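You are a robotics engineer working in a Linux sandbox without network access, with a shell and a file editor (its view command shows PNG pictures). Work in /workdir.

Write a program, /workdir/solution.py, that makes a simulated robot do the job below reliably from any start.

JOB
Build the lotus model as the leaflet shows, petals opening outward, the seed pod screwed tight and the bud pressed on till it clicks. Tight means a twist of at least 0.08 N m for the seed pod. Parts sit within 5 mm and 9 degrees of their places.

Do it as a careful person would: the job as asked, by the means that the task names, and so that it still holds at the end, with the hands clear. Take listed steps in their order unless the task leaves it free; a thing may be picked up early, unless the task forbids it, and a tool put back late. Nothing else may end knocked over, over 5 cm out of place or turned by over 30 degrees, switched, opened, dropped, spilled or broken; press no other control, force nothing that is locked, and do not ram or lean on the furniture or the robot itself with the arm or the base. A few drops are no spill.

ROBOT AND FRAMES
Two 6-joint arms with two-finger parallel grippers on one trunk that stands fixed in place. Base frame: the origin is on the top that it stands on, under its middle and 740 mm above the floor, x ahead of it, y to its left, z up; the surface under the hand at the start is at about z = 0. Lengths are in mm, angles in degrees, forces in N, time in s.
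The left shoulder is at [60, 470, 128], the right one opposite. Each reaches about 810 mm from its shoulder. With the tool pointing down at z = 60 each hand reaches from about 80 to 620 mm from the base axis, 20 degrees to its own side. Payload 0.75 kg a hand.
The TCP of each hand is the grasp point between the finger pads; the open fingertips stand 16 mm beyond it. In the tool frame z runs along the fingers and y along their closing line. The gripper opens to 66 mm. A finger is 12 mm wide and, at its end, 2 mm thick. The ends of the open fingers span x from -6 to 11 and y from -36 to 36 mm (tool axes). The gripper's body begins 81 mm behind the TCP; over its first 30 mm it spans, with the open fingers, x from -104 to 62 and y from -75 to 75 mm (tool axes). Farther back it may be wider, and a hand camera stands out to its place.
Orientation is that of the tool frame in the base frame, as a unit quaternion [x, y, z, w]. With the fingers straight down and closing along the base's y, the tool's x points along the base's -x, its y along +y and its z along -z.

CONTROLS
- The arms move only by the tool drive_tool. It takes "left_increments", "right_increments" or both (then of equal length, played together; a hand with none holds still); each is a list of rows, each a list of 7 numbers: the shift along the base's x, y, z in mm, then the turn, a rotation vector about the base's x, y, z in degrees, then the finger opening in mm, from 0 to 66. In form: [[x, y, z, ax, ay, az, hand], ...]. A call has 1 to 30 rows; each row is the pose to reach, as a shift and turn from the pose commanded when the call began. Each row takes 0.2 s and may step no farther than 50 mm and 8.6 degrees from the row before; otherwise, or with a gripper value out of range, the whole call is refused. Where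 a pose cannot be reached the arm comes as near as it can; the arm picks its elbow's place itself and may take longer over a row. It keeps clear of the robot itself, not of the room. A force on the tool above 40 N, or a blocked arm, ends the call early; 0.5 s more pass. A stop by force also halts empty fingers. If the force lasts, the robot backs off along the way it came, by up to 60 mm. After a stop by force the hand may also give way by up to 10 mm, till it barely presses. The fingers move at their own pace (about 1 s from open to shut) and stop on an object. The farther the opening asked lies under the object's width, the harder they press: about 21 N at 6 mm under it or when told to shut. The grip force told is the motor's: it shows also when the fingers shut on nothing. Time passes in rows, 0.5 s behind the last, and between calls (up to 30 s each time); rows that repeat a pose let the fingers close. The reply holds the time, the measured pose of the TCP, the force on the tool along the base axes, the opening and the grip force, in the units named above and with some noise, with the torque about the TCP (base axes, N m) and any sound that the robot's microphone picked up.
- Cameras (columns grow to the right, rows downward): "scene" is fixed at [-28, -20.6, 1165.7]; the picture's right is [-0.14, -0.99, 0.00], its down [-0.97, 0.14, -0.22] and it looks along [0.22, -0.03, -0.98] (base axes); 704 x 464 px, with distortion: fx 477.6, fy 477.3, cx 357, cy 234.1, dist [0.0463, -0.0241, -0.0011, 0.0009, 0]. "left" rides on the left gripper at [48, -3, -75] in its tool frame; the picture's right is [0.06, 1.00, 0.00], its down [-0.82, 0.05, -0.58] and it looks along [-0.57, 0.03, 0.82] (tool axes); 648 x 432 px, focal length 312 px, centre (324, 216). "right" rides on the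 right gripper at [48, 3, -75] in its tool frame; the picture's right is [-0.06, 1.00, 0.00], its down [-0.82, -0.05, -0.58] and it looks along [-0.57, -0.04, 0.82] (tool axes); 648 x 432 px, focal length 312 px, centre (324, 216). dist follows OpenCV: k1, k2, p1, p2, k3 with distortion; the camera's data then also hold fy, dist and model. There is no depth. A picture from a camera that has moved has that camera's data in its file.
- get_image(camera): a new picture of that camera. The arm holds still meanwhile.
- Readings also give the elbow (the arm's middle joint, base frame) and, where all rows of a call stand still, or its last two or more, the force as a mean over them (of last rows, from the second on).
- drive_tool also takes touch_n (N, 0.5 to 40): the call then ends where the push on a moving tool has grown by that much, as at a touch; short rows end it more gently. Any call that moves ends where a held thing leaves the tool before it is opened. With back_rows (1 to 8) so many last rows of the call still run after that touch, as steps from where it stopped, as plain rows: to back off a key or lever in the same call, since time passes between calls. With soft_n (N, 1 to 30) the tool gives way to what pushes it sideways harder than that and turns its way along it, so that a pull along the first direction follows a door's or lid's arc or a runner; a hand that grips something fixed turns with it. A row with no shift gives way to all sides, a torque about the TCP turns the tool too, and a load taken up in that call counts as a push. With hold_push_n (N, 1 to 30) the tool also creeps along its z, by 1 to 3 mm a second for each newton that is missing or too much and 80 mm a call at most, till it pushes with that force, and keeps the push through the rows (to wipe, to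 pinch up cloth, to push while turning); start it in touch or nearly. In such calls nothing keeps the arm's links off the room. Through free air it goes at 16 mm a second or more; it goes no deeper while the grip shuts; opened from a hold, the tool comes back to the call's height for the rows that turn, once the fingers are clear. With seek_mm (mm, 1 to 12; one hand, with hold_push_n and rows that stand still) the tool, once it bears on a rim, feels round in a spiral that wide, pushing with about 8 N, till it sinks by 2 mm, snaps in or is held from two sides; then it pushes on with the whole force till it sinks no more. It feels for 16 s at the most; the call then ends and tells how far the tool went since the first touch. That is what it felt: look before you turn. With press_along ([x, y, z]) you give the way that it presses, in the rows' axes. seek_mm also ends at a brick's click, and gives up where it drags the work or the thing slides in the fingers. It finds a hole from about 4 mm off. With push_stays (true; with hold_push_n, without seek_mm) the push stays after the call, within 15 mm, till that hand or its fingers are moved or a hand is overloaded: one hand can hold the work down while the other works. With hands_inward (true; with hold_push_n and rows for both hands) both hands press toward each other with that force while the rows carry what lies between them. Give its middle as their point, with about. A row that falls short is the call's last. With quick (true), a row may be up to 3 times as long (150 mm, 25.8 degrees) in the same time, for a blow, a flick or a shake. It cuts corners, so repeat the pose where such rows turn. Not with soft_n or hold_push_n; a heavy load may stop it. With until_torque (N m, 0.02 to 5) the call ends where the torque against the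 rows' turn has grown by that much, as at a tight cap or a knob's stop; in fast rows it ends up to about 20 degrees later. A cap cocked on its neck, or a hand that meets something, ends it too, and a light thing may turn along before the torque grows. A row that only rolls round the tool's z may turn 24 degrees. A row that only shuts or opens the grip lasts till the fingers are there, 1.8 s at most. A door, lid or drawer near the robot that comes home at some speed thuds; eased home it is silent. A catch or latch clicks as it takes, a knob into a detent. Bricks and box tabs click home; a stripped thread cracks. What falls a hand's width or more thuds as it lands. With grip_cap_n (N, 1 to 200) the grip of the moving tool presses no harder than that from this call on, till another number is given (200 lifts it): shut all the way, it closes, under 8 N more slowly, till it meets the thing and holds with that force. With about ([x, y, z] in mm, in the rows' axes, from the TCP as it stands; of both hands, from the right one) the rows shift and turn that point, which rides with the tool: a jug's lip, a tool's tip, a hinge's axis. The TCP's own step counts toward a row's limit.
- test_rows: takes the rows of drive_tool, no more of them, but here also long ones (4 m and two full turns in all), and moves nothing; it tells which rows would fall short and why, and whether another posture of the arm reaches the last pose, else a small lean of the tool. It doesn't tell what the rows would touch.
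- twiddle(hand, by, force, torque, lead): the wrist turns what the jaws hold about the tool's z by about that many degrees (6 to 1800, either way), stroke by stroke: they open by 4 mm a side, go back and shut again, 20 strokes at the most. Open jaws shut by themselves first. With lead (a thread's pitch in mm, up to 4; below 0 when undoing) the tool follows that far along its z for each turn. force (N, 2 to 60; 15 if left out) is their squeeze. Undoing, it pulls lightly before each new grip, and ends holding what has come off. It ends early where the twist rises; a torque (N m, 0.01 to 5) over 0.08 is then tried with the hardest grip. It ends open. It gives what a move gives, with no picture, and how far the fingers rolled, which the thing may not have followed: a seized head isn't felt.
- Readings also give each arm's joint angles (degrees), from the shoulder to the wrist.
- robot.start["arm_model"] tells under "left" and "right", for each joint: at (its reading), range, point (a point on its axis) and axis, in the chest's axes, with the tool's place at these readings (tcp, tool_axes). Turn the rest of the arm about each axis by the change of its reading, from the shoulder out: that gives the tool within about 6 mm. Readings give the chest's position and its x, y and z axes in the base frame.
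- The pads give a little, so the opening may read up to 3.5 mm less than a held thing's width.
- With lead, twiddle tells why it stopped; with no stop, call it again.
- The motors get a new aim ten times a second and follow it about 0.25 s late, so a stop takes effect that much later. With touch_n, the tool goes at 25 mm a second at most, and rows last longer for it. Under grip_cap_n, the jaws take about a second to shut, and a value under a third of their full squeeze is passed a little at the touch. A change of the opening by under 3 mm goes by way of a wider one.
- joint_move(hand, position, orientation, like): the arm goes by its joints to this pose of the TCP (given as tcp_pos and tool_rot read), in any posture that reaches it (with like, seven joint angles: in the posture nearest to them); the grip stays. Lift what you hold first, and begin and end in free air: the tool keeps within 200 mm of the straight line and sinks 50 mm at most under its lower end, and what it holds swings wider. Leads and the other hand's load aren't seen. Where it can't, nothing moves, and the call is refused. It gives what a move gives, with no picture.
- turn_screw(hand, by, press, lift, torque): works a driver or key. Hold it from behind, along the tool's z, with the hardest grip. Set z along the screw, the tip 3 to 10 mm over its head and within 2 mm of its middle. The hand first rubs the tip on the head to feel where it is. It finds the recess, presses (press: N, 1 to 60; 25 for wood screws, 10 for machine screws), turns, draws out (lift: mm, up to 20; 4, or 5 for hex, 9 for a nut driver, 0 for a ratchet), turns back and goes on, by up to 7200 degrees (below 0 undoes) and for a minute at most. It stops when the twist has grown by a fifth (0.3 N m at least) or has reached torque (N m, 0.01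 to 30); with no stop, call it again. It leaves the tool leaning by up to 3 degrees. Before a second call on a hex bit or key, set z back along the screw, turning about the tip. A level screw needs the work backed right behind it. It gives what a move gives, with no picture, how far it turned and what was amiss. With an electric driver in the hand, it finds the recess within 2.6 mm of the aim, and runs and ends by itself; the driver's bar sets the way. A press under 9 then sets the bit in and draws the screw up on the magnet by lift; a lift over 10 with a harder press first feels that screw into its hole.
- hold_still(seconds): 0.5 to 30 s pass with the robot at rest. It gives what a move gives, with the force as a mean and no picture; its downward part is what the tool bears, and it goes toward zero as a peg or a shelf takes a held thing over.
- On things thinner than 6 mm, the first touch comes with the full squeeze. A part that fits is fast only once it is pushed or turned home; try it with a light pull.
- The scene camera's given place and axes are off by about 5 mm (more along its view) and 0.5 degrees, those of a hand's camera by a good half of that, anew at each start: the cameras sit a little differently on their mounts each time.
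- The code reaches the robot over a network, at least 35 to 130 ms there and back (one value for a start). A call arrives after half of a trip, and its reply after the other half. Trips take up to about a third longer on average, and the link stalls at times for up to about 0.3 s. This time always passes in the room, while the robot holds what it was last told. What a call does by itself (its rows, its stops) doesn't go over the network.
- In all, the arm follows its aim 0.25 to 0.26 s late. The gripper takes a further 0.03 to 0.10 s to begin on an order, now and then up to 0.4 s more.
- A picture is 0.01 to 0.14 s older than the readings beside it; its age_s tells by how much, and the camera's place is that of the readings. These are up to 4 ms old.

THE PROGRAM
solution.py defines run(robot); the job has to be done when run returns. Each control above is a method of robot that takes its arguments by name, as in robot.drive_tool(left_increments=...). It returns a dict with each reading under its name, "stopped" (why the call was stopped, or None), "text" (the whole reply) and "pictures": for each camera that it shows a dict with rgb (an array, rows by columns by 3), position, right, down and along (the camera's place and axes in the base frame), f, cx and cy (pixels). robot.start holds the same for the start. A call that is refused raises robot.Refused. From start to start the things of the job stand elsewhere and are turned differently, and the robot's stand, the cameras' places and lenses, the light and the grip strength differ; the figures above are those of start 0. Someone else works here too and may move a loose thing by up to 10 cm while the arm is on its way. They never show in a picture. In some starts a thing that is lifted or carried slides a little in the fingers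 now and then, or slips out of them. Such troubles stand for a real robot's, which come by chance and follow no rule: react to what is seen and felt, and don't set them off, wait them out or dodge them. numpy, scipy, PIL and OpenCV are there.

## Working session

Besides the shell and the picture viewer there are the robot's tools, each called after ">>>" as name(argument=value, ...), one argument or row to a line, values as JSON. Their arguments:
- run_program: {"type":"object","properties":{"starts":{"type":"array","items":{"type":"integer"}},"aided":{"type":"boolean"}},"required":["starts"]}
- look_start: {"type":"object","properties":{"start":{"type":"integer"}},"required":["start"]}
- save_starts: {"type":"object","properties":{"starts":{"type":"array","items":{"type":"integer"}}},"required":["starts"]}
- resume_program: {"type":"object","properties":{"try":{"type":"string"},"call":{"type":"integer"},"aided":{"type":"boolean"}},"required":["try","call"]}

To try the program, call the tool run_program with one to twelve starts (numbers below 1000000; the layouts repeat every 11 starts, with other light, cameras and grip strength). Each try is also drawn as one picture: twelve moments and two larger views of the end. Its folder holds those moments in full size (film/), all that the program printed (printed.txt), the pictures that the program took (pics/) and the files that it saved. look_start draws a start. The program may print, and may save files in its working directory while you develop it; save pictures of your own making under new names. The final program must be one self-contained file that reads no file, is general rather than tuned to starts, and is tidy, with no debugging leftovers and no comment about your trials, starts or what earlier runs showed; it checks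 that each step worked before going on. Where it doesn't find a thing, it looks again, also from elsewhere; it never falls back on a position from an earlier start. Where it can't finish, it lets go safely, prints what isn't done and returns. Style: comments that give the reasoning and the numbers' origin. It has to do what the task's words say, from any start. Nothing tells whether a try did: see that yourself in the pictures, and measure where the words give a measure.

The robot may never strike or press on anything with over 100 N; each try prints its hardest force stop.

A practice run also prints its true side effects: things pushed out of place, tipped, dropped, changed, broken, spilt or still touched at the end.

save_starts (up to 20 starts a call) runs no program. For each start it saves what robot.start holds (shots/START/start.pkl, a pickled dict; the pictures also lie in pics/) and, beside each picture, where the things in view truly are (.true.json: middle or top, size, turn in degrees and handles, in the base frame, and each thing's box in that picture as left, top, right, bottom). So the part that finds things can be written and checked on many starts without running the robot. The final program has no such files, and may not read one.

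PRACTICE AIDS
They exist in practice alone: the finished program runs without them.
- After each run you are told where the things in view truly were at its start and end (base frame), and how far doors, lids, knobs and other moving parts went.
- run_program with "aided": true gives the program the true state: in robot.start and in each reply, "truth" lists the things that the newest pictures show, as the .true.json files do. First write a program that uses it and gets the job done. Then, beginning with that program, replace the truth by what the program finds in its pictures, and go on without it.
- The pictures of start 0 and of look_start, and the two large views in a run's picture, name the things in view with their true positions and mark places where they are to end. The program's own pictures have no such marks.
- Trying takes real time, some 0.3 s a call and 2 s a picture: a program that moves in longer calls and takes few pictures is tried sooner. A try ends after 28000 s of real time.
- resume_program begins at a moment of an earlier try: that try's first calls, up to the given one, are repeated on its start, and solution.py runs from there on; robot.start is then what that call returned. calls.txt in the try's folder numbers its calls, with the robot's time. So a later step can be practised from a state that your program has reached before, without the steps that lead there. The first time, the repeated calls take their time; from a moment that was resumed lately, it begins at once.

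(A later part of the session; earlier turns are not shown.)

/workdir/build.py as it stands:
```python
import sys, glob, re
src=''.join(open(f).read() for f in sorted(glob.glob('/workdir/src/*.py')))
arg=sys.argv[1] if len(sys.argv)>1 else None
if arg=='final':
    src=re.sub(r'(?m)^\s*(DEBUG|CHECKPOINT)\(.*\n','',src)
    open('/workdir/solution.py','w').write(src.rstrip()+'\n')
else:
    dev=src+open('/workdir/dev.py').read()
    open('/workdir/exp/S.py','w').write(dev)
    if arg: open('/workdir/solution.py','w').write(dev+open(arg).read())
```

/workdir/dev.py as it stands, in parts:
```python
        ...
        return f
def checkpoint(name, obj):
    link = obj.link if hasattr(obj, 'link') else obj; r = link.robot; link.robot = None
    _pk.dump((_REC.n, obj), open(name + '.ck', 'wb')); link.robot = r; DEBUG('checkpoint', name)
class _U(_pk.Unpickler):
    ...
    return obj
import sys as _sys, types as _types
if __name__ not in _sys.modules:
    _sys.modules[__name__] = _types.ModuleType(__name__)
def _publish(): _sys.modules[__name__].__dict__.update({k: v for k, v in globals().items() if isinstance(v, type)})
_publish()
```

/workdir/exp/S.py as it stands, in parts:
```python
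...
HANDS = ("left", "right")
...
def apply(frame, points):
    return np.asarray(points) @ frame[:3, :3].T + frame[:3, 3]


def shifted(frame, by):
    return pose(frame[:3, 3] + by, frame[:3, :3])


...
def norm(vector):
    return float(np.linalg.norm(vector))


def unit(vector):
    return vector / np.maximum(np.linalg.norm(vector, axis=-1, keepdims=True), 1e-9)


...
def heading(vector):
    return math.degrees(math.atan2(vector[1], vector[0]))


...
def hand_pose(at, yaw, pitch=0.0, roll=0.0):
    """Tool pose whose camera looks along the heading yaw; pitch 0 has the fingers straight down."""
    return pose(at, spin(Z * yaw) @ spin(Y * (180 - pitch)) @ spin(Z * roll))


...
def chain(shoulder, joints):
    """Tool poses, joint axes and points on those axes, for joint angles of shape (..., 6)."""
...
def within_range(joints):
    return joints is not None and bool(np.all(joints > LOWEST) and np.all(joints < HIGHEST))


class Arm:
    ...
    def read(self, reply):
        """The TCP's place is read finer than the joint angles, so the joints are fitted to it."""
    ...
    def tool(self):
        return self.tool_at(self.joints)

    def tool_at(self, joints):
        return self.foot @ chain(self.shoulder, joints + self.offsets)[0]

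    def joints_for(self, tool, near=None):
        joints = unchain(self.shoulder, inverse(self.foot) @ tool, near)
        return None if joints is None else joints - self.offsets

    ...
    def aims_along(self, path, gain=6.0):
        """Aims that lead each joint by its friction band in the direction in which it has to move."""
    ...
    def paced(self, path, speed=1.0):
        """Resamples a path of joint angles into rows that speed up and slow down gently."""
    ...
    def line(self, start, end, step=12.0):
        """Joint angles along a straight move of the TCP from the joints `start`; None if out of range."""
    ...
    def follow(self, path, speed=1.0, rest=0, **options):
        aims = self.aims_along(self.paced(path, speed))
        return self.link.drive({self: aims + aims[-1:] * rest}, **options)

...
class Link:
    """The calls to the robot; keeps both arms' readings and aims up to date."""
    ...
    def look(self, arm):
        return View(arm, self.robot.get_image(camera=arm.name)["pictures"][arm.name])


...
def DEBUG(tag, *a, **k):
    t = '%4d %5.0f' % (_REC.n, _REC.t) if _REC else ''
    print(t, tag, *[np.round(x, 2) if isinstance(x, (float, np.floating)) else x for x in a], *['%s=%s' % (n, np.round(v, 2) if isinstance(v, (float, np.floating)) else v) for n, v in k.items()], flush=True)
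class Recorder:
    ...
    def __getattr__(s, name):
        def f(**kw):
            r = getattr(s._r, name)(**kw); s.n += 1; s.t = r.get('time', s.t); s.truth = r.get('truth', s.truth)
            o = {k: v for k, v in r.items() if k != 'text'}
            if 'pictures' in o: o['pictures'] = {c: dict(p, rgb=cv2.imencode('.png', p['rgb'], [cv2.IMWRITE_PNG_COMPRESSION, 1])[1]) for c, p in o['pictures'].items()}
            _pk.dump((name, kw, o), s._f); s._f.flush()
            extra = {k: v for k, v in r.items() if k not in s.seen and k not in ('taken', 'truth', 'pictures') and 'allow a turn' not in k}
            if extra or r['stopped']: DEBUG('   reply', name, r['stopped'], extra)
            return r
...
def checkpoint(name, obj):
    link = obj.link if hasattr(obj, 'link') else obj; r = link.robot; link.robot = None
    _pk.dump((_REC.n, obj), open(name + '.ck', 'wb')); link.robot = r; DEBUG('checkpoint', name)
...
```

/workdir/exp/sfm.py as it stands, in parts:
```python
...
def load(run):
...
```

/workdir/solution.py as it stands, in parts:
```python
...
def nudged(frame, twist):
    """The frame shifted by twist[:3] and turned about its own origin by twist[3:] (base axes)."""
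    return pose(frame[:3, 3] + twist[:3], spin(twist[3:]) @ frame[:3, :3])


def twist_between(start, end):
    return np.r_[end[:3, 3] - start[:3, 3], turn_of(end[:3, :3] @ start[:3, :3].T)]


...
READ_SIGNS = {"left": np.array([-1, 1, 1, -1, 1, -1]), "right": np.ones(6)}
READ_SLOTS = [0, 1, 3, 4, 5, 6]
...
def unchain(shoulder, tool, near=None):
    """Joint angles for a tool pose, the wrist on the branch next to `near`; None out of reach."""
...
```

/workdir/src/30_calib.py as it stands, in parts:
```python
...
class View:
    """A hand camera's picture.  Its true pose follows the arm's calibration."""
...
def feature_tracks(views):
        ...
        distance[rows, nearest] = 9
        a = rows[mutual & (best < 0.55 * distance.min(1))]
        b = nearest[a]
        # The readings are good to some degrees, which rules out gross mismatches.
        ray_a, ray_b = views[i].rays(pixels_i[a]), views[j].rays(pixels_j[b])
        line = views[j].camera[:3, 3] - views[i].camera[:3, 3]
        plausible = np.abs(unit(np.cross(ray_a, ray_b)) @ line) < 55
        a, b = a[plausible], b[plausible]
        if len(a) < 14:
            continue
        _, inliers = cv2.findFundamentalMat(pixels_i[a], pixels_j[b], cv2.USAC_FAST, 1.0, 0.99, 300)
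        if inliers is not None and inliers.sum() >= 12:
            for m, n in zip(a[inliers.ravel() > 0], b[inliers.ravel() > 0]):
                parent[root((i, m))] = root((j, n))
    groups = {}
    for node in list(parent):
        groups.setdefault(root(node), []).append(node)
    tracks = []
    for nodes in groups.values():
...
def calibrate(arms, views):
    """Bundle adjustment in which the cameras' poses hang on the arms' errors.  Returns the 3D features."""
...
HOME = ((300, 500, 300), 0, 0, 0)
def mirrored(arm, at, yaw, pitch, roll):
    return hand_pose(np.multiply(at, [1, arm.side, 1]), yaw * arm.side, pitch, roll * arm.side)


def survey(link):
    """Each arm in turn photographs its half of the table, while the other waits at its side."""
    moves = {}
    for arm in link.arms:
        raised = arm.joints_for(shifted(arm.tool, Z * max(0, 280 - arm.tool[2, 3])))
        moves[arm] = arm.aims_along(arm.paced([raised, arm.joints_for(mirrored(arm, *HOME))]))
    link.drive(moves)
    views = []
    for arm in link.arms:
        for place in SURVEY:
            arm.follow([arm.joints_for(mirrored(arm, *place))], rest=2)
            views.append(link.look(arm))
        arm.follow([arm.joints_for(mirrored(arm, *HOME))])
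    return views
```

```bash
cd /workdir; python3 - <<'EOF'
s=open('src/30_calib.py').read()
s=s.replace("cv2.USAC_FAST, 1.0, 0.99, 300)","cv2.FM_RANSAC, 1.0, 0.99, 300)").replace("if len(a) < 14:","if len(a) < 16:")
s=s.replace('''        raised = arm.joints_for(shifted(arm.tool, Z * max(0, 280 - arm.tool[2, 3])))
        moves[arm] = arm.aims_along(arm.paced([raised, arm.joints_for(mirrored(arm, *HOME))]))
''','''        home = arm.joints_for(mirrored(arm, *HOME))
        drawn_in = np.r_[arm.joints[0], home[1:5], arm.joints[5]]       # up and back before it swings
        moves[arm] = arm.aims_along(arm.paced([drawn_in, home]))
''')
open('src/30_calib.py','w').write(s)
s=open('dev.py').read()
s=s.replace("and 'allow a turn' not in k}","and 'allow a turn' not in k and 'mean force' not in k}")
s+='''
def records(run):
    f = open('/workdir/runs/%s/rec.pkl' % run, 'rb'); start = _pk.load(f)
    def gen():
        while True:
            try: name, kw, r = _pk.load(f)
            except EOFError: return
            yield name, kw, r
    return start, gen()
def unpack(r):
    if 'pictures' in r: r = dict(r, pictures={c: dict(p, rgb=cv2.imdecode(p['rgb'], 1)) for c, p in r['pictures'].items()})
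    return r
class Replay:
    class Refused(Exception): pass
    def __init__(s, run): s.start, s.g = records(run); s.n = 0
    def __getattr__(s, name):
        def f(**kw):
            n, k, r = next(s.g); s.n += 1
            assert n == name, (s.n, n, name)
            return unpack(r)
        return f
def all_views(run, link, first=0, skip=0):
    """views of a recorded run with the calibration of link; dict call number -> View"""
    start, g = records(run); out = {}
    for a in link.arms: a.read(start)
    for n, (name, kw, r) in enumerate(g, first + 1):
        if 'left_tcp_pos' in r:
            for a in link.arms: a.read(r)
        if name == 'get_image' and kw['camera'] != 'scene' and n > skip:
            a = link.arms[HANDS.index(kw['camera'])]; out[n] = View(a, unpack(r)['pictures'][a.name]); out[n].truth = r.get('truth')
            out[n].tools = [b.tool for b in link.arms]; out[n].openings = [b.opening for b in link.arms]
    return out
'''
open('dev.py','w').write(s)
EOF
python3 build.py exp/e4.py; cat > exp/t1.py <<'EOF'
import sys; sys.path.insert(0,'/workdir/exp')
from S import *
import time
for run in sys.argv[1:]:
    link=Link(Replay(run)); views=list(all_views(run,link).values())[:30]; t=time.time(); pts=calibrate(link.arms,views); print(time.time()-t,len(pts))
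    m=pts[:,2]<30; print(np.histogram(pts[m,2],np.arange(-6,30,1))[0])
EOF
python3 exp/t1.py 006_start0 006_start6
```

```text
 calib errors=[[ 0.73  0.02  0.01 -1.67  0.57  0.53  0.05 -1.04  0.04 -0.1  -0.04 -2.72 -1.43  1.66 -0.01  0.1   0.03]
 [ 1.54 -0.37  0.43 -4.22 -0.85 -2.12 -0.05  1.04 -0.04 -0.34  0.04  1.93 -2.64 -2.39  0.15 -0.07  0.02]] leftover=[0.04 0.04 0.05 0.01 0.01 0.01] n=1733 px=0.23 per=[  0   0  15   0  73   0  28  30  46  38  21  82   1 114 130   0   0  61   0 131  28  79 109 139  45 135  82  27 140 179]
9.58743953704834 367
[0 0 0 0 0 0 0 0 0 0 0 0 4 1 2 1 0 2 0 1 0 1 0 0 0 2 1 0 0 0 1 1 0 3 3]
 calib errors=[[ 0.82  0.41 -0.55 -1.51  0.06  2.27  0.01  0.23 -0.03  0.02 -0.1  -2.1   2.84  1.29  0.08  0.12 -0.01]
 [-0.27  0.06  0.05  1.77 -2.65  3.82 -0.01 -0.23  0.03  0.33  0.1  -1.79 -0.8   0.77  0.07  0.31  0.05]] leftover=[0.06 0.06 0.06 0.01 0.01 0.01] n=2309 px=0.25 per=[  0   0  72   2  92   2  32 100 142  43  61 134  14 156 184   0   0  89   1 166  18  64 106 166  66  96 129  19 162 193]
8.924836158752441 437
[0 0 0 0 0 0 2 1 4 2 0 1 3 4 0 0 0 6 1 1 2 2 0 2 3 2 0 0 1 2 2 3 0 1 4]
```

```bash
cd /workdir; cat > exp/px.py <<'EOF'
import pickle,numpy as np,cv2,sys
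def back(start,u,v,z):
    p=pickle.load(open(f'/workdir/shots/{start}/start.pkl','rb'))['pictures']['scene']
    K=np.array([[p['f'],0,p['cx']],[0,p['fy'],p['cy']],[0,0,1]]); x,y=cv2.undistortPoints(np.array([[[u,v]]],float),K,p['dist'])[0,0]
    d=p['right']*x+p['down']*y+p['along']; return (p['position']+d*(z-p['position'][2])/d[2]).round()
def m(start,U,V,z): return back(start,90+U%1000*0.55,10+V%600*0.55,z)
if __name__=='__main__':
    print(0,'pod',m(0,489,299,30),'bud',m(0,542,306,15),'leaf',m(0,689,443,60))
    print(2,'pod',m(2,123,915,30),'bud',m(2,717,1008,40),'leaf',m(2,726,853,68))
    print(6,'pod',m(6,385,1205,30),'bud',m(6,757,915,25),'leaf',m(6,668,1057,60))
    print(10,'pod',m(10,328,1084,30),'bud',m(10,518,1091,40))
    print(4,'pod',m(4,392,443,30),'bud',m(4,468,342,15))
EOF
python3 exp/px.py
cat > exp/e5.py <<'EOF'
CAM = np.array([[0,-0.82,-0.575,48],[1,0,0,0],[0,-0.575,0.82,-75],[0,0,0,1.]])
HANDPTS = np.array([[x,y,z] for x in (-6,11) for y in (-36,36) for z in (16,)]+[[x,y,z] for x in (-14,16) for y in (-50,50) for z in (-15,)]+[[x,y,z] for x in (-20,22) for y in (-66,66,-33,33) for z in (-45,)]
   +[[x,y,z] for x in np.linspace(-104,62,6) for y in np.linspace(-75,75,5) for z in (-75,-111,-160)])
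def clear(arm, j, obs):
    T = arm.tool_at(j); p = apply(T, HANDPTS); w=chain(arm.shoulder,j)[2]
    p = np.vstack([p, np.linspace(w[2], w[4], 8)-[0,0,45]])
    if p[:,2].min()<34: return False
    for c,r,h in obs:
        if np.any((np.linalg.norm(p[:,:2]-c[:2],axis=1)<r+22)&(p[:,2]<h+12)): return False
    lx,ly=LEAFLET
    if np.any((np.abs(p[:,1]-ly)<240)&(p[:,2]<290)&(p[:,0]>lx-20+p[:,2]*0.45)): return False
    if np.any((np.linalg.norm(p[:,:2],axis=1)<110)): return False
    for s in (470,-470):
        if np.any((np.linalg.norm(p[:,:2]-[60,s],axis=1)<135)&(p[:,2]<200)): return False
    return True
def hop(arm, goal, obs, safe=235):
    j = arm.joints_for(goal)
    if not within_range(j) or j[4]<15: return False
    up = arm.line(arm.joints, shifted(arm.tool, Z*max(0, safe-arm.tool[2,3])))
    dn = arm.line(j, shifted(goal, Z*max(0, safe-goal[2,3])))
    if up is None or dn is None: return False
    direct=list(np.linspace(arm.joints,j,15))
    if np.abs(j-arm.joints).max()<75 and all(clear(arm,k,obs) for k in direct[1:]): arm.follow([j],rest=2); return True
    if not all(clear(arm,k,obs) for k in dn+[j]+list(np.linspace(up[-1],dn[-1],12))): return False
    arm.follow(up+dn[::-1]+[j], rest=2); return True
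def run(robot):
    global LEAFLET
    robot = Recorder(robot); link = Link(robot); L,R=link.arms
    views = survey(link); link.pts = calibrate(link.arms, views); link.views=views
    checkpoint('cal', link)
    base=[t for t in robot.start['truth'] if 'base' in t['name']][0]['centre']
    if base[0]<250:
        LEAFLET=(430,-80); obs=[((363,83),33,128),((391,-395),6,155),((140,-310),45,66),((385,-75),16,36),((375,-135),25,30)]
        jobs=[('pod',R,(385,-75,18),125),('bud',R,(375,-138,15),135),('stalk',R,(391,-395,120),150),('leaf',R,(140,-310,45),190),('stem',L,(363,83,110),150),('small',R,(356,-573,8),140),('large',L,(496,258,8),150)]
    elif base[0]<320:
        LEAFLET=(480,-30); obs=[((183,-22),33,116),((441,-345),6,155),((440,-240),45,74),((330,465),16,36),((265,-245),16,62)]
        jobs=[('stem',L,(183,-22,100),150),('stemlow',L,(183,-22,45),230),('large',L,(124,161,8),150),('pod',L,(330,465,18),125),('ring',R,(98,-210,12),125),('small',R,(206,-460,8),140),('bud',R,(262,-240,35),135),('base',R,(307,-27,26),220)]
    else:
        LEAFLET=(480,-30); obs=[((495,368),33,116),((441,-345),6,155),((185,-195),45,66)]
        jobs=[('large',L,(187,118,8),150),('stem',L,(495,368,100),150),('stemlow',L,(495,368,40),230),('base',L,(328,-40,26),220),('small',R,(199,-77,8),140),('leaf',R,(185,-195,45),190),('ring',R,(522,-313,12),125)]
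    tags={}; cur=None
    for name,arm,at,dist in jobs:
        if cur is not None and cur is not arm: assert hop(cur,mirrored(cur,*HOME),obs)
        cur=arm; at=np.array(at,float); b=heading(at-arm.shoulder)
        for pitch,yaws in ((5,range(-150,151,50)),(35,range(150,-151,-30)),(58,range(-120,121,30))):
            for yaw in yaws:
                for extra in (0,25,60):
                    T=hand_pose((0,0,0),b+yaw,pitch); C=T@CAM; ray=C[:3,:3]@unit(np.array([0,-0.38,1]))
                    T[:3,3]=at-ray*(dist+extra)-C[:3,3]
                    if hop(arm,T,obs):
                        link.look(arm); tags[robot.n]=name; break
        DEBUG(name, sum(v==name for v in tags.values()))
    assert hop(cur,mirrored(cur,*HOME),obs)
    if base[0]>320:
        for gap,rolls in ((66,(0,45,90,135,160)),(10,(160,90,45,0,-90))):
            L.gap=gap
            for roll in rolls:
                L.follow([L.joints_for(hand_pose((250,130,260),-90,50,roll))],rest=2)
                for k,(p,pitch) in enumerate((((250,-110,250),55),((250,-80,190),75))):
                    R.follow([R.joints_for(hand_pose(p,90,pitch))],rest=2); link.look(R); tags[robot.n]='hand'
    _pk.dump(tags,open('tags.pkl','wb'))
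EOF
python3 build.py exp/e5.py
```

```text
0 pod [378. -82.  30.] bud [ 363. -155.   15.] leaf [ 137. -309.   60.]
2 pod [323. 444.  30.] bud [ 252. -246.   40.] leaf [ 432. -251.   68.]
6 pod [ 974. -128.   30.] bud [ 328. -404.   25.] leaf [ 196. -200.   60.]
10 pod [189. 217.  30.] bud [193. -36.  40.]
4 pod [206.  35.  30.] bud [371. -16.  15.]
```

```bash
cd /workdir; sed -i 's/(385,-75/(378,-82/g; s/(375,-135)/(363,-155)/; s/(375,-138,15)/(363,-155,15)/; s/(330,465/(323,444/g; s/(265,-245)/(252,-246)/; s/(262,-240,35)/(252,-246,35)/; s/(185,-195/(196,-200/g; s/(440,-240)/(432,-251)/' exp/e5.py; python3 build.py exp/e5.py
```

```text
(no output)
```

>>> run_program(
  starts=[0,2,6],
  aided=true,
)

```text
start 0: the program crashed; ended at 102 s after 63 calls; force stops 0; side effects: none; picture: runs/007_start0/film.png
truly, at the start (base frame, mm): blue pond base middle [216.0, -109.0, 13.0], turned 16.0 degrees; flower stem middle [363.0, 83.0, 70.0], turned -90.0 degrees; large petal middle [179.0, 48.0, 7.0], turned 43.0 degrees; large petal middle [496.0, 258.0, 3.0], turned -68.0 degrees; large petal middle [315.0, 163.0, 25.0], turned -19.0 degrees; large petal middle [420.0, 359.0, 3.0], turned 1.0 degrees; large petal middle [55.0, 322.0, 3.0], turned 43.0 degrees; large petal middle [149.0, 143.0, 3.0], turned 65.0 degrees; small petal middle [394.0, -452.0, 10.0], turned -171.0 degrees; small petal middle [450.0, -350.0, 3.0], turned 29.0 degrees; small petal middle [226.0, -535.0, 5.0], turned 142.0 degrees; small petal middle [292.0, -498.0, 19.0], turned -112.0 degrees; small petal middle [282.0, -593.0, 3.0], turned -42.0 degrees; small petal middle [356.0, -573.0, 3.0], turned 142.0 degrees; yellow stamen ring middle [300.0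, -332.0, 20.0], turned 25.0 degrees; bud stalk middle [391.0, -395.0, 84.0], turned -90.0 degrees
truly, at the end (base frame, mm): blue pond base middle [216.0, -109.0, 13.0], turned 16.0 degrees; flower stem middle [363.0, 83.0, 70.0], turned -90.0 degrees; large petal middle [179.0, 48.0, 7.0], turned 43.0 degrees; large petal middle [496.0, 258.0, 3.0], turned -68.0 degrees; large petal middle [315.0, 163.0, 25.0], turned -19.0 degrees; large petal middle [420.0, 359.0, 3.0], turned 1.0 degrees; large petal middle [55.0, 322.0, 3.0], turned 43.0 degrees; large petal middle [149.0, 143.0, 3.0], turned 65.0 degrees; small petal middle [394.0, -452.0, 10.0], turned -171.0 degrees; small petal middle [450.0, -350.0, 3.0], turned 29.0 degrees; small petal middle [226.0, -535.0, 5.0], turned 142.0 degrees; small petal middle [292.0, -498.0, 19.0], turned -112.0 degrees; small petal middle [282.0, -593.0, 3.0], turned -42.0 degrees; small petal middle [356.0, -573.0, 3.0], turned 142.0 degrees; yellow stamen ring middle [300.0, -332.0, 20.0], turned 25.0 degrees; bud stalk middle [391.0, -395.0, 84.0], turned -90.0 degrees
  63   102 calib errors=[[ 0.74  0.03  0.12 -1.66  0.53  0.5   0.05 -0.94  0.04 -0.16 -0.09 -2.57 -1.26  2.42  0.05  0.06  0.03]
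 [ 1.55 -0.34  0.43 -4.22 -0.89 -2.15 -0.05  0.94 -0.04 -0.3   0.09  1.94 -2.41 -2.5   0.19 -0.07  0.01]] leftover=[0.05 0.06 0.07 0.01 0.01 0.01] n=1793 px=0.21 per=[  0   0  12   0  76   0  13  40  49  26  34  72   6 119 136   0   0  65   7 156  32  74 107 144  43 156  82  19 146 179]
Traceback (most recent call last):
  File "solution.py", line 671, in run
    checkpoint('cal', link)
    ~~~~~~~~~~^^^^^^^^^^^^^
  File "solution.py", line 598, in checkpoint
    _pk.dump((_REC.n, obj), open(name + '.ck', 'wb')); link.robot = r; DEBUG('checkpoint', name)
    ~~~~~~~~^^^^^^^^^^^^^^^^^^^^^^^^^^^^^^^^^^^^^^^^^
_pickle.PicklingError: Can't pickle <class '<run_path>.Link'>: import of module '<run_path>' failed

start 2: the program crashed; ended at 103 s after 63 calls; force stops 0; side effects: none; picture: runs/007_start2/film.png
truly, at the start (base frame, mm): blue pond base middle [307.0, -27.0, 13.0], turned -90.0 degrees; flower stem middle [183.0, -22.0, 58.0], turned -92.0 degrees; large petal middle [177.0, 359.0, 3.0], turned -17.0 degrees; large petal middle [287.0, 116.0, 11.0], turned -115.0 degrees; large petal middle [124.0, 161.0, 3.0], turned -10.0 degrees; large petal middle [432.0, 385.0, 11.0], turned 118.0 degrees; large petal middle [480.0, 97.0, 3.0], turned 93.0 degrees; large petal middle [164.0, 284.0, 3.0], turned -166.0 degrees; small petal middle [341.0, -516.0, 3.0], turned 82.0 degrees; small petal middle [288.0, -189.0, 11.0], turned -81.0 degrees; small petal middle [206.0, -460.0, 3.0], turned 85.0 degrees; small petal middle [278.0, -494.0, 3.0], turned -4.0 degrees; small petal middle [399.0, -358.0, 11.0], turned 86.0 degrees; small petal middle [492.0, -396.0, 7.0], turned -176.0 degrees; yellow stamen ring middle [98.0, -210.0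, 12.0], turned -4.0 degrees; bud stalk middle [441.0, -345.0, 84.0], turned -90.0 degrees
truly, at the end (base frame, mm): blue pond base middle [307.0, -27.0, 13.0], turned -90.0 degrees; flower stem middle [183.0, -22.0, 58.0], turned -92.0 degrees; large petal middle [177.0, 359.0, 3.0], turned -17.0 degrees; large petal middle [287.0, 116.0, 11.0], turned -115.0 degrees; large petal middle [124.0, 161.0, 3.0], turned -10.0 degrees; large petal middle [432.0, 385.0, 11.0], turned 118.0 degrees; large petal middle [480.0, 97.0, 3.0], turned 93.0 degrees; large petal middle [164.0, 284.0, 3.0], turned -166.0 degrees; small petal middle [341.0, -516.0, 3.0], turned 82.0 degrees; small petal middle [288.0, -189.0, 11.0], turned -81.0 degrees; small petal middle [206.0, -460.0, 3.0], turned 85.0 degrees; small petal middle [278.0, -494.0, 3.0], turned -4.0 degrees; small petal middle [399.0, -358.0, 11.0], turned 86.0 degrees; small petal middle [492.0, -396.0, 7.0], turned -176.0 degrees; yellow stamen ring middle [98.0, -210.0, 12.0], turned -4.0 degrees; bud stalk middle [441.0, -345.0, 84.0], turned -90.0 degrees
  63   103 calib errors=[[ 0.41 -0.52 -0.26  0.16  0.46 -1.77  0.01  0.76 -0.    0.    0.36  1.98  2.7   4.62 -0.08 -0.03 -0.04]
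 [ 0.17  0.14 -0.06  0.94 -1.73  1.59 -0.01 -0.76  0.    0.02 -0.36 -1.39  0.39 -0.34  0.19  0.41  0.03]] leftover=[0.07 0.06 0.05 0.01 0.01 0.01] n=2663 px=0.26 per=[  0   0 118   0 219   0  65 134 189  68  88 168  24 217 245   0   0  99   5 142  12  24  97 140  74  87 121  16 135 176]
Traceback (most recent call last):
  File "solution.py", line 671, in run
    checkpoint('cal', link)
    ~~~~~~~~~~^^^^^^^^^^^^^
  File "solution.py", line 598, in checkpoint
    _pk.dump((_REC.n, obj), open(name + '.ck', 'wb')); link.robot = r; DEBUG('checkpoint', name)
    ~~~~~~~~^^^^^^^^^^^^^^^^^^^^^^^^^^^^^^^^^^^^^^^^^
_pickle.PicklingError: Can't pickle <class '<run_path>.Link'>: import of module '<run_path>' failed

start 6: the program crashed; ended at 101 s after 63 calls; force stops 0; side effects: none; picture: runs/007_start6/film.png
truly, at the start (base frame, mm): blue pond base middle [328.0, -40.0, 13.0], turned -90.0 degrees; flower stem middle [495.0, 368.0, 58.0], turned -153.0 degrees; large petal middle [187.0, 118.0, 3.0], turned -100.0 degrees; large petal middle [237.0, 455.0, 3.0], turned 179.0 degrees; large petal middle [433.0, 56.0, 3.0], turned -13.0 degrees; large petal middle [126.0, 299.0, 3.0], turned -23.0 degrees; large petal middle [409.0, 431.0, 6.0], turned 98.0 degrees; large petal middle [425.0, 257.0, 11.0], turned 83.0 degrees; small petal middle [448.0, -164.0, 9.0], turned -128.0 degrees; small petal middle [199.0, -77.0, 3.0], turned 148.0 degrees; small petal middle [341.0, -289.0, 11.0], turned -136.0 degrees; small petal middle [204.0, -334.0, 3.0], turned -77.0 degrees; small petal middle [449.0, -457.0, 10.0], turned -163.0 degrees; small petal middle [380.0, -500.0, 7.0], turned 109.0 degrees; yellow stamen ring middle [522.0,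 -313.0, 12.0], turned -90.0 degrees; bud stalk middle [441.0, -345.0, 84.0], turned -90.0 degrees
truly, at the end (base frame, mm): blue pond base middle [328.0, -40.0, 13.0], turned -90.0 degrees; flower stem middle [495.0, 368.0, 58.0], turned -153.0 degrees; large petal middle [187.0, 118.0, 3.0], turned -100.0 degrees; large petal middle [237.0, 455.0, 3.0], turned 179.0 degrees; large petal middle [433.0, 56.0, 3.0], turned -13.0 degrees; large petal middle [126.0, 299.0, 3.0], turned -23.0 degrees; large petal middle [409.0, 431.0, 6.0], turned 98.0 degrees; large petal middle [425.0, 257.0, 11.0], turned 83.0 degrees; small petal middle [448.0, -164.0, 9.0], turned -128.0 degrees; small petal middle [199.0, -77.0, 3.0], turned 148.0 degrees; small petal middle [341.0, -289.0, 11.0], turned -136.0 degrees; small petal middle [204.0, -334.0, 3.0], turned -77.0 degrees; small petal middle [449.0, -457.0, 10.0], turned -163.0 degrees; small petal middle [380.0, -500.0, 7.0], turned 109.0 degrees; yellow stamen ring middle [522.0, -313.0, 12.0], turned -90.0 degrees; bud stalk middle [441.0, -345.0, 84.0], turned -90.0 degrees
  63   101 calib errors=[[ 0.83  0.33 -0.6  -1.5   0.1   2.3   0.02  0.39 -0.04  0.09 -0.07 -1.78  3.2   1.15  0.12  0.1  -0.02]
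 [-0.2   0.09  0.03  1.74 -2.68  3.85 -0.02 -0.39  0.04  0.36  0.07 -1.89 -0.88  0.61  0.08  0.33  0.06]] leftover=[0.05 0.05 0.05 0.01 0.01 0.01] n=2284 px=0.24 per=[  2   1  67   7 116   4  22  83 133  58  67 126  19 160 157   0   0  91   4 170  18  61 103 154  63  99 130  17 165 187]
Traceback (most recent call last):
  File "solution.py", line 671, in run
    checkpoint('cal', link)
    ~~~~~~~~~~^^^^^^^^^^^^^
  File "solution.py", line 598, in checkpoint
    _pk.dump((_REC.n, obj), open(name + '.ck', 'wb')); link.robot = r; DEBUG('checkpoint', name)
    ~~~~~~~~^^^^^^^^^^^^^^^^^^^^^^^^^^^^^^^^^^^^^^^^^
_pickle.PicklingError: Can't pickle <class '<run_path>.Link'>: import of module '<run_path>' failed
```

```bash
cd /workdir; python3 - <<'EOF'
s=open('dev.py').read()
a=s.index("import sys as _sys"); b=s.index("def records(")
s=s[:a]+'''import sys as _sys, types as _types
def _publish():
    m = _sys.modules.setdefault('S', _types.ModuleType('S'))
    for k, v in list(globals().items()):
        if isinstance(v, type) and v.__module__ in (__name__, 'S'): v.__module__ = 'S'; setattr(m, k, v)

'''+s[b:]
s=s.replace("def checkpoint(name, obj):\n","def checkpoint(name, obj):\n    _publish()\n")
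s+='''
class Fake:
    """replays the first n calls of a run, then moves ideally and repeats the last picture"""
    class Refused(Exception): pass
    def __init__(s, run, n): s.rp = Replay(run); s.start = s.rp.start; s.left = n; s.last = s.start; s.pic = dict(s.start['pictures'])
    def __getattr__(s, name):
        def f(**kw):
            if s.left > 0:
                s.left -= 1; r = getattr(s.rp, name)(**kw)
                if 'left_tcp_pos' in r: s.last = r
                return r
            if name == 'get_image': return dict(stopped=None, pictures=s.pic)
            r = dict(s.last); r['stopped'] = None
            for h in HANDS:
                rows = kw.get(h + '_increments')
                if rows:
                    sh = np.array([60, 470 if h == 'left' else -470, 128.]); j = np.array(r[h + '_joint angles'])[READ_SLOTS] * READ_SIGNS[h]; T0 = chain(sh, j)[0]; prev = T0
                    for row in rows:
                        T = nudged(T0, np.array(row[:6])); d = twist_between(prev, T); prev = T
                        assert norm(d[:3]) <= 50 and norm(d[3:]) <= 8.6, d
                        j = unchain(sh, T, j)
                    q = np.zeros(7); q[READ_SLOTS] = j * READ_SIGNS[h]
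                    r.update({h + '_joint angles': list(q), h + '_tcp_pos': list(T[:3, 3]), h + '_tool_rot': list(Rotation.from_matrix(T[:3, :3]).as_quat()), h + '_opening': rows[-1][6]})
                    r['time'] += 0.2 * len(rows) + 0.5
            s.last = r; return r
        return f
'''
open('dev.py','w').write(s)
EOF
cat > exp/dry.py <<'EOF'
import runpy,sys,os
os.makedirs('/tmp/dry',exist_ok=True); os.chdir('/tmp/dry')
g=runpy.run_path('/workdir/solution.py'); g['run'](g['Fake'](sys.argv[1],int(sys.argv[2])))
EOF
python3 build.py exp/e5.py; for s in 0 2 6; do python3 exp/dry.py 007_start$s 63 2>&1 | tail -9 | cut -c1-200; done
```

```text
 [ 1.55 -0.34  0.43 -4.22 -0.89 -2.15 -0.05  0.94 -0.04 -0.3   0.09  1.94 -2.41 -2.5   0.19 -0.07  0.01]] leftover=[0.05 0.06 0.07 0.01 0.01 0.01] n=1793 px=0.21 per=[  0   0  12   0  76   0  13  40  
  63   102 checkpoint cal
  94   162 pod 14
 126   219 bud 15
 168   279 stalk 20
 190   320 leaf 10
 230   382 stem 18
 261   439 small 13
 299   506 large 16
  63   103 checkpoint cal
  75   118 stem 6
  83   127 stemlow 4
  96   147 large 6
 136   230 pod 19
 166   283 ring 12
 174   300 small 3
 207   365 bud 16
 226   396 base 9
 [-0.2   0.09  0.03  1.74 -2.68  3.85 -0.02 -0.39  0.04  0.36  0.07 -1.89 -0.88  0.61  0.08  0.33  0.06]] leftover=[0.05 0.05 0.05 0.01 0.01 0.01] n=2284 px=0.24 per=[  2   1  67   7 116   4  22  83 1
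  63   101 checkpoint cal
  84   138 large 9
 126   199 stem 20
 162   251 stemlow 17
 171   265 base 4
 196   314 small 10
 233   375 leaf 17
 239   384 ring 3
```

```bash
cd /workdir && ls && wc -l src/*.py dev.py exp/e5.py && cat exp/e5.py
```

```text
build.py
dev.py
exp
pics
runs
shots
solution.py
src
start0
v
   22 src/00_head.py
   75 src/10_geometry.py
  272 src/20_arm.py
  203 src/30_calib.py
   96 dev.py
   61 exp/e5.py
  729 total
CAM = np.array([[0,-0.82,-0.575,48],[1,0,0,0],[0,-0.575,0.82,-75],[0,0,0,1.]])
HANDPTS = np.array([[x,y,z] for x in (-6,11) for y in (-36,36) for z in (16,)]+[[x,y,z] for x in (-14,16) for y in (-50,50) for z in (-15,)]+[[x,y,z] for x in (-20,22) for y in (-66,66,-33,33) for z in (-45,)]
   +[[x,y,z] for x in np.linspace(-104,62,6) for y in np.linspace(-75,75,5) for z in (-75,-111,-160)])
def clear(arm, j, obs):
    T = arm.tool_at(j); p = apply(T, HANDPTS); w=chain(arm.shoulder,j)[2]
    p = np.vstack([p, np.linspace(w[2], w[4], 8)-[0,0,45]])
    if p[:,2].min()<34: return False
    for c,r,h in obs:
        if np.any((np.linalg.norm(p[:,:2]-c[:2],axis=1)<r+22)&(p[:,2]<h+12)): return False
    lx,ly=LEAFLET
    if np.any((np.abs(p[:,1]-ly)<240)&(p[:,2]<290)&(p[:,0]>lx-20+p[:,2]*0.45)): return False
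    if np.any((np.linalg.norm(p[:,:2],axis=1)<110)): return False
    for s in (470,-470):
        if np.any((np.linalg.norm(p[:,:2]-[60,s],axis=1)<135)&(p[:,2]<200)): return False
    return True
def hop(arm, goal, obs, safe=235):
    j = arm.joints_for(goal)
    if not within_range(j) or j[4]<15: return False
    up = arm.line(arm.joints, shifted(arm.tool, Z*max(0, safe-arm.tool[2,3])))
    dn = arm.line(j, shifted(goal, Z*max(0, safe-goal[2,3])))
    if up is None or dn is None: return False
    direct=list(np.linspace(arm.joints,j,15))
    if np.abs(j-arm.joints).max()<75 and all(clear(arm,k,obs) for k in direct[1:]): arm.follow([j],rest=2); return True
    if not all(clear(arm,k,obs) for k in dn+[j]+list(np.linspace(up[-1],dn[-1],12))): return False
    arm.follow(up+dn[::-1]+[j], rest=2); return True
def run(robot):
    global LEAFLET
    robot = Recorder(robot); link = Link(robot); L,R=link.arms
    views = survey(link); link.pts = calibrate(link.arms, views); link.views=views
    checkpoint('cal', link)
    base=[t for t in robot.start['truth'] if 'base' in t['name']][0]['centre']
    if base[0]<250:
        LEAFLET=(430,-80); obs=[((363,83),33,128),((391,-395),6,155),((140,-310),45,66),((378,-82),16,36),((363,-155),25,30)]
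        jobs=[('pod',R,(378,-82,18),125),('bud',R,(363,-155,15),135),('stalk',R,(391,-395,120),150),('leaf',R,(140,-310,45),190),('stem',L,(363,83,110),150),('small',R,(356,-573,8),140),('large',L,(496,258,8),150)]
    elif base[0]<320:
        LEAFLET=(480,-30); obs=[((183,-22),33,116),((441,-345),6,155),((432,-251),45,74),((323,444),16,36),((252,-246),16,62)]
        jobs=[('stem',L,(183,-22,100),150),('stemlow',L,(183,-22,45),230),('large',L,(124,161,8),150),('pod',L,(323,444,18),125),('ring',R,(98,-210,12),125),('small',R,(206,-460,8),140),('bud',R,(252,-246,35),135),('base',R,(307,-27,26),220)]
    else:
        LEAFLET=(480,-30); obs=[((495,368),33,116),((441,-345),6,155),((196,-200),45,66)]
        jobs=[('large',L,(187,118,8),150),('stem',L,(495,368,100),150),('stemlow',L,(495,368,40),230),('base',L,(328,-40,26),220),('small',R,(199,-77,8),140),('leaf',R,(196,-200,45),190),('ring',R,(522,-313,12),125)]
    tags={}; cur=None
    for name,arm,at,dist in jobs:
        if cur is not None and cur is not arm: assert hop(cur,mirrored(cur,*HOME),obs)
        cur=arm; at=np.array(at,float); b=heading(at-arm.shoulder)
        for pitch,yaws in ((5,range(-150,151,50)),(35,range(150,-151,-30)),(58,range(-120,121,30))):
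            for yaw in yaws:
                for extra in (0,25,60):
                    T=hand_pose((0,0,0),b+yaw,pitch); C=T@CAM; ray=C[:3,:3]@unit(np.array([0,-0.38,1]))
                    T[:3,3]=at-ray*(dist+extra)-C[:3,3]
                    if hop(arm,T,obs):
                        link.look(arm); tags[robot.n]=name; break
        DEBUG(name, sum(v==name for v in tags.values()))
    assert hop(cur,mirrored(cur,*HOME),obs)
    if base[0]>320:
        for gap,rolls in ((66,(0,45,90,135,160)),(10,(160,90,45,0,-90))):
            L.gap=gap
            for roll in rolls:
                L.follow([L.joints_for(hand_pose((250,130,260),-90,50,roll))],rest=2)
                for k,(p,pitch) in enumerate((((250,-110,250),55),((250,-80,190),75))):
                    R.follow([R.joints_for(hand_pose(p,90,pitch))],rest=2); link.look(R); tags[robot.n]='hand'
    _pk.dump(tags,open('tags.pkl','wb'))
```

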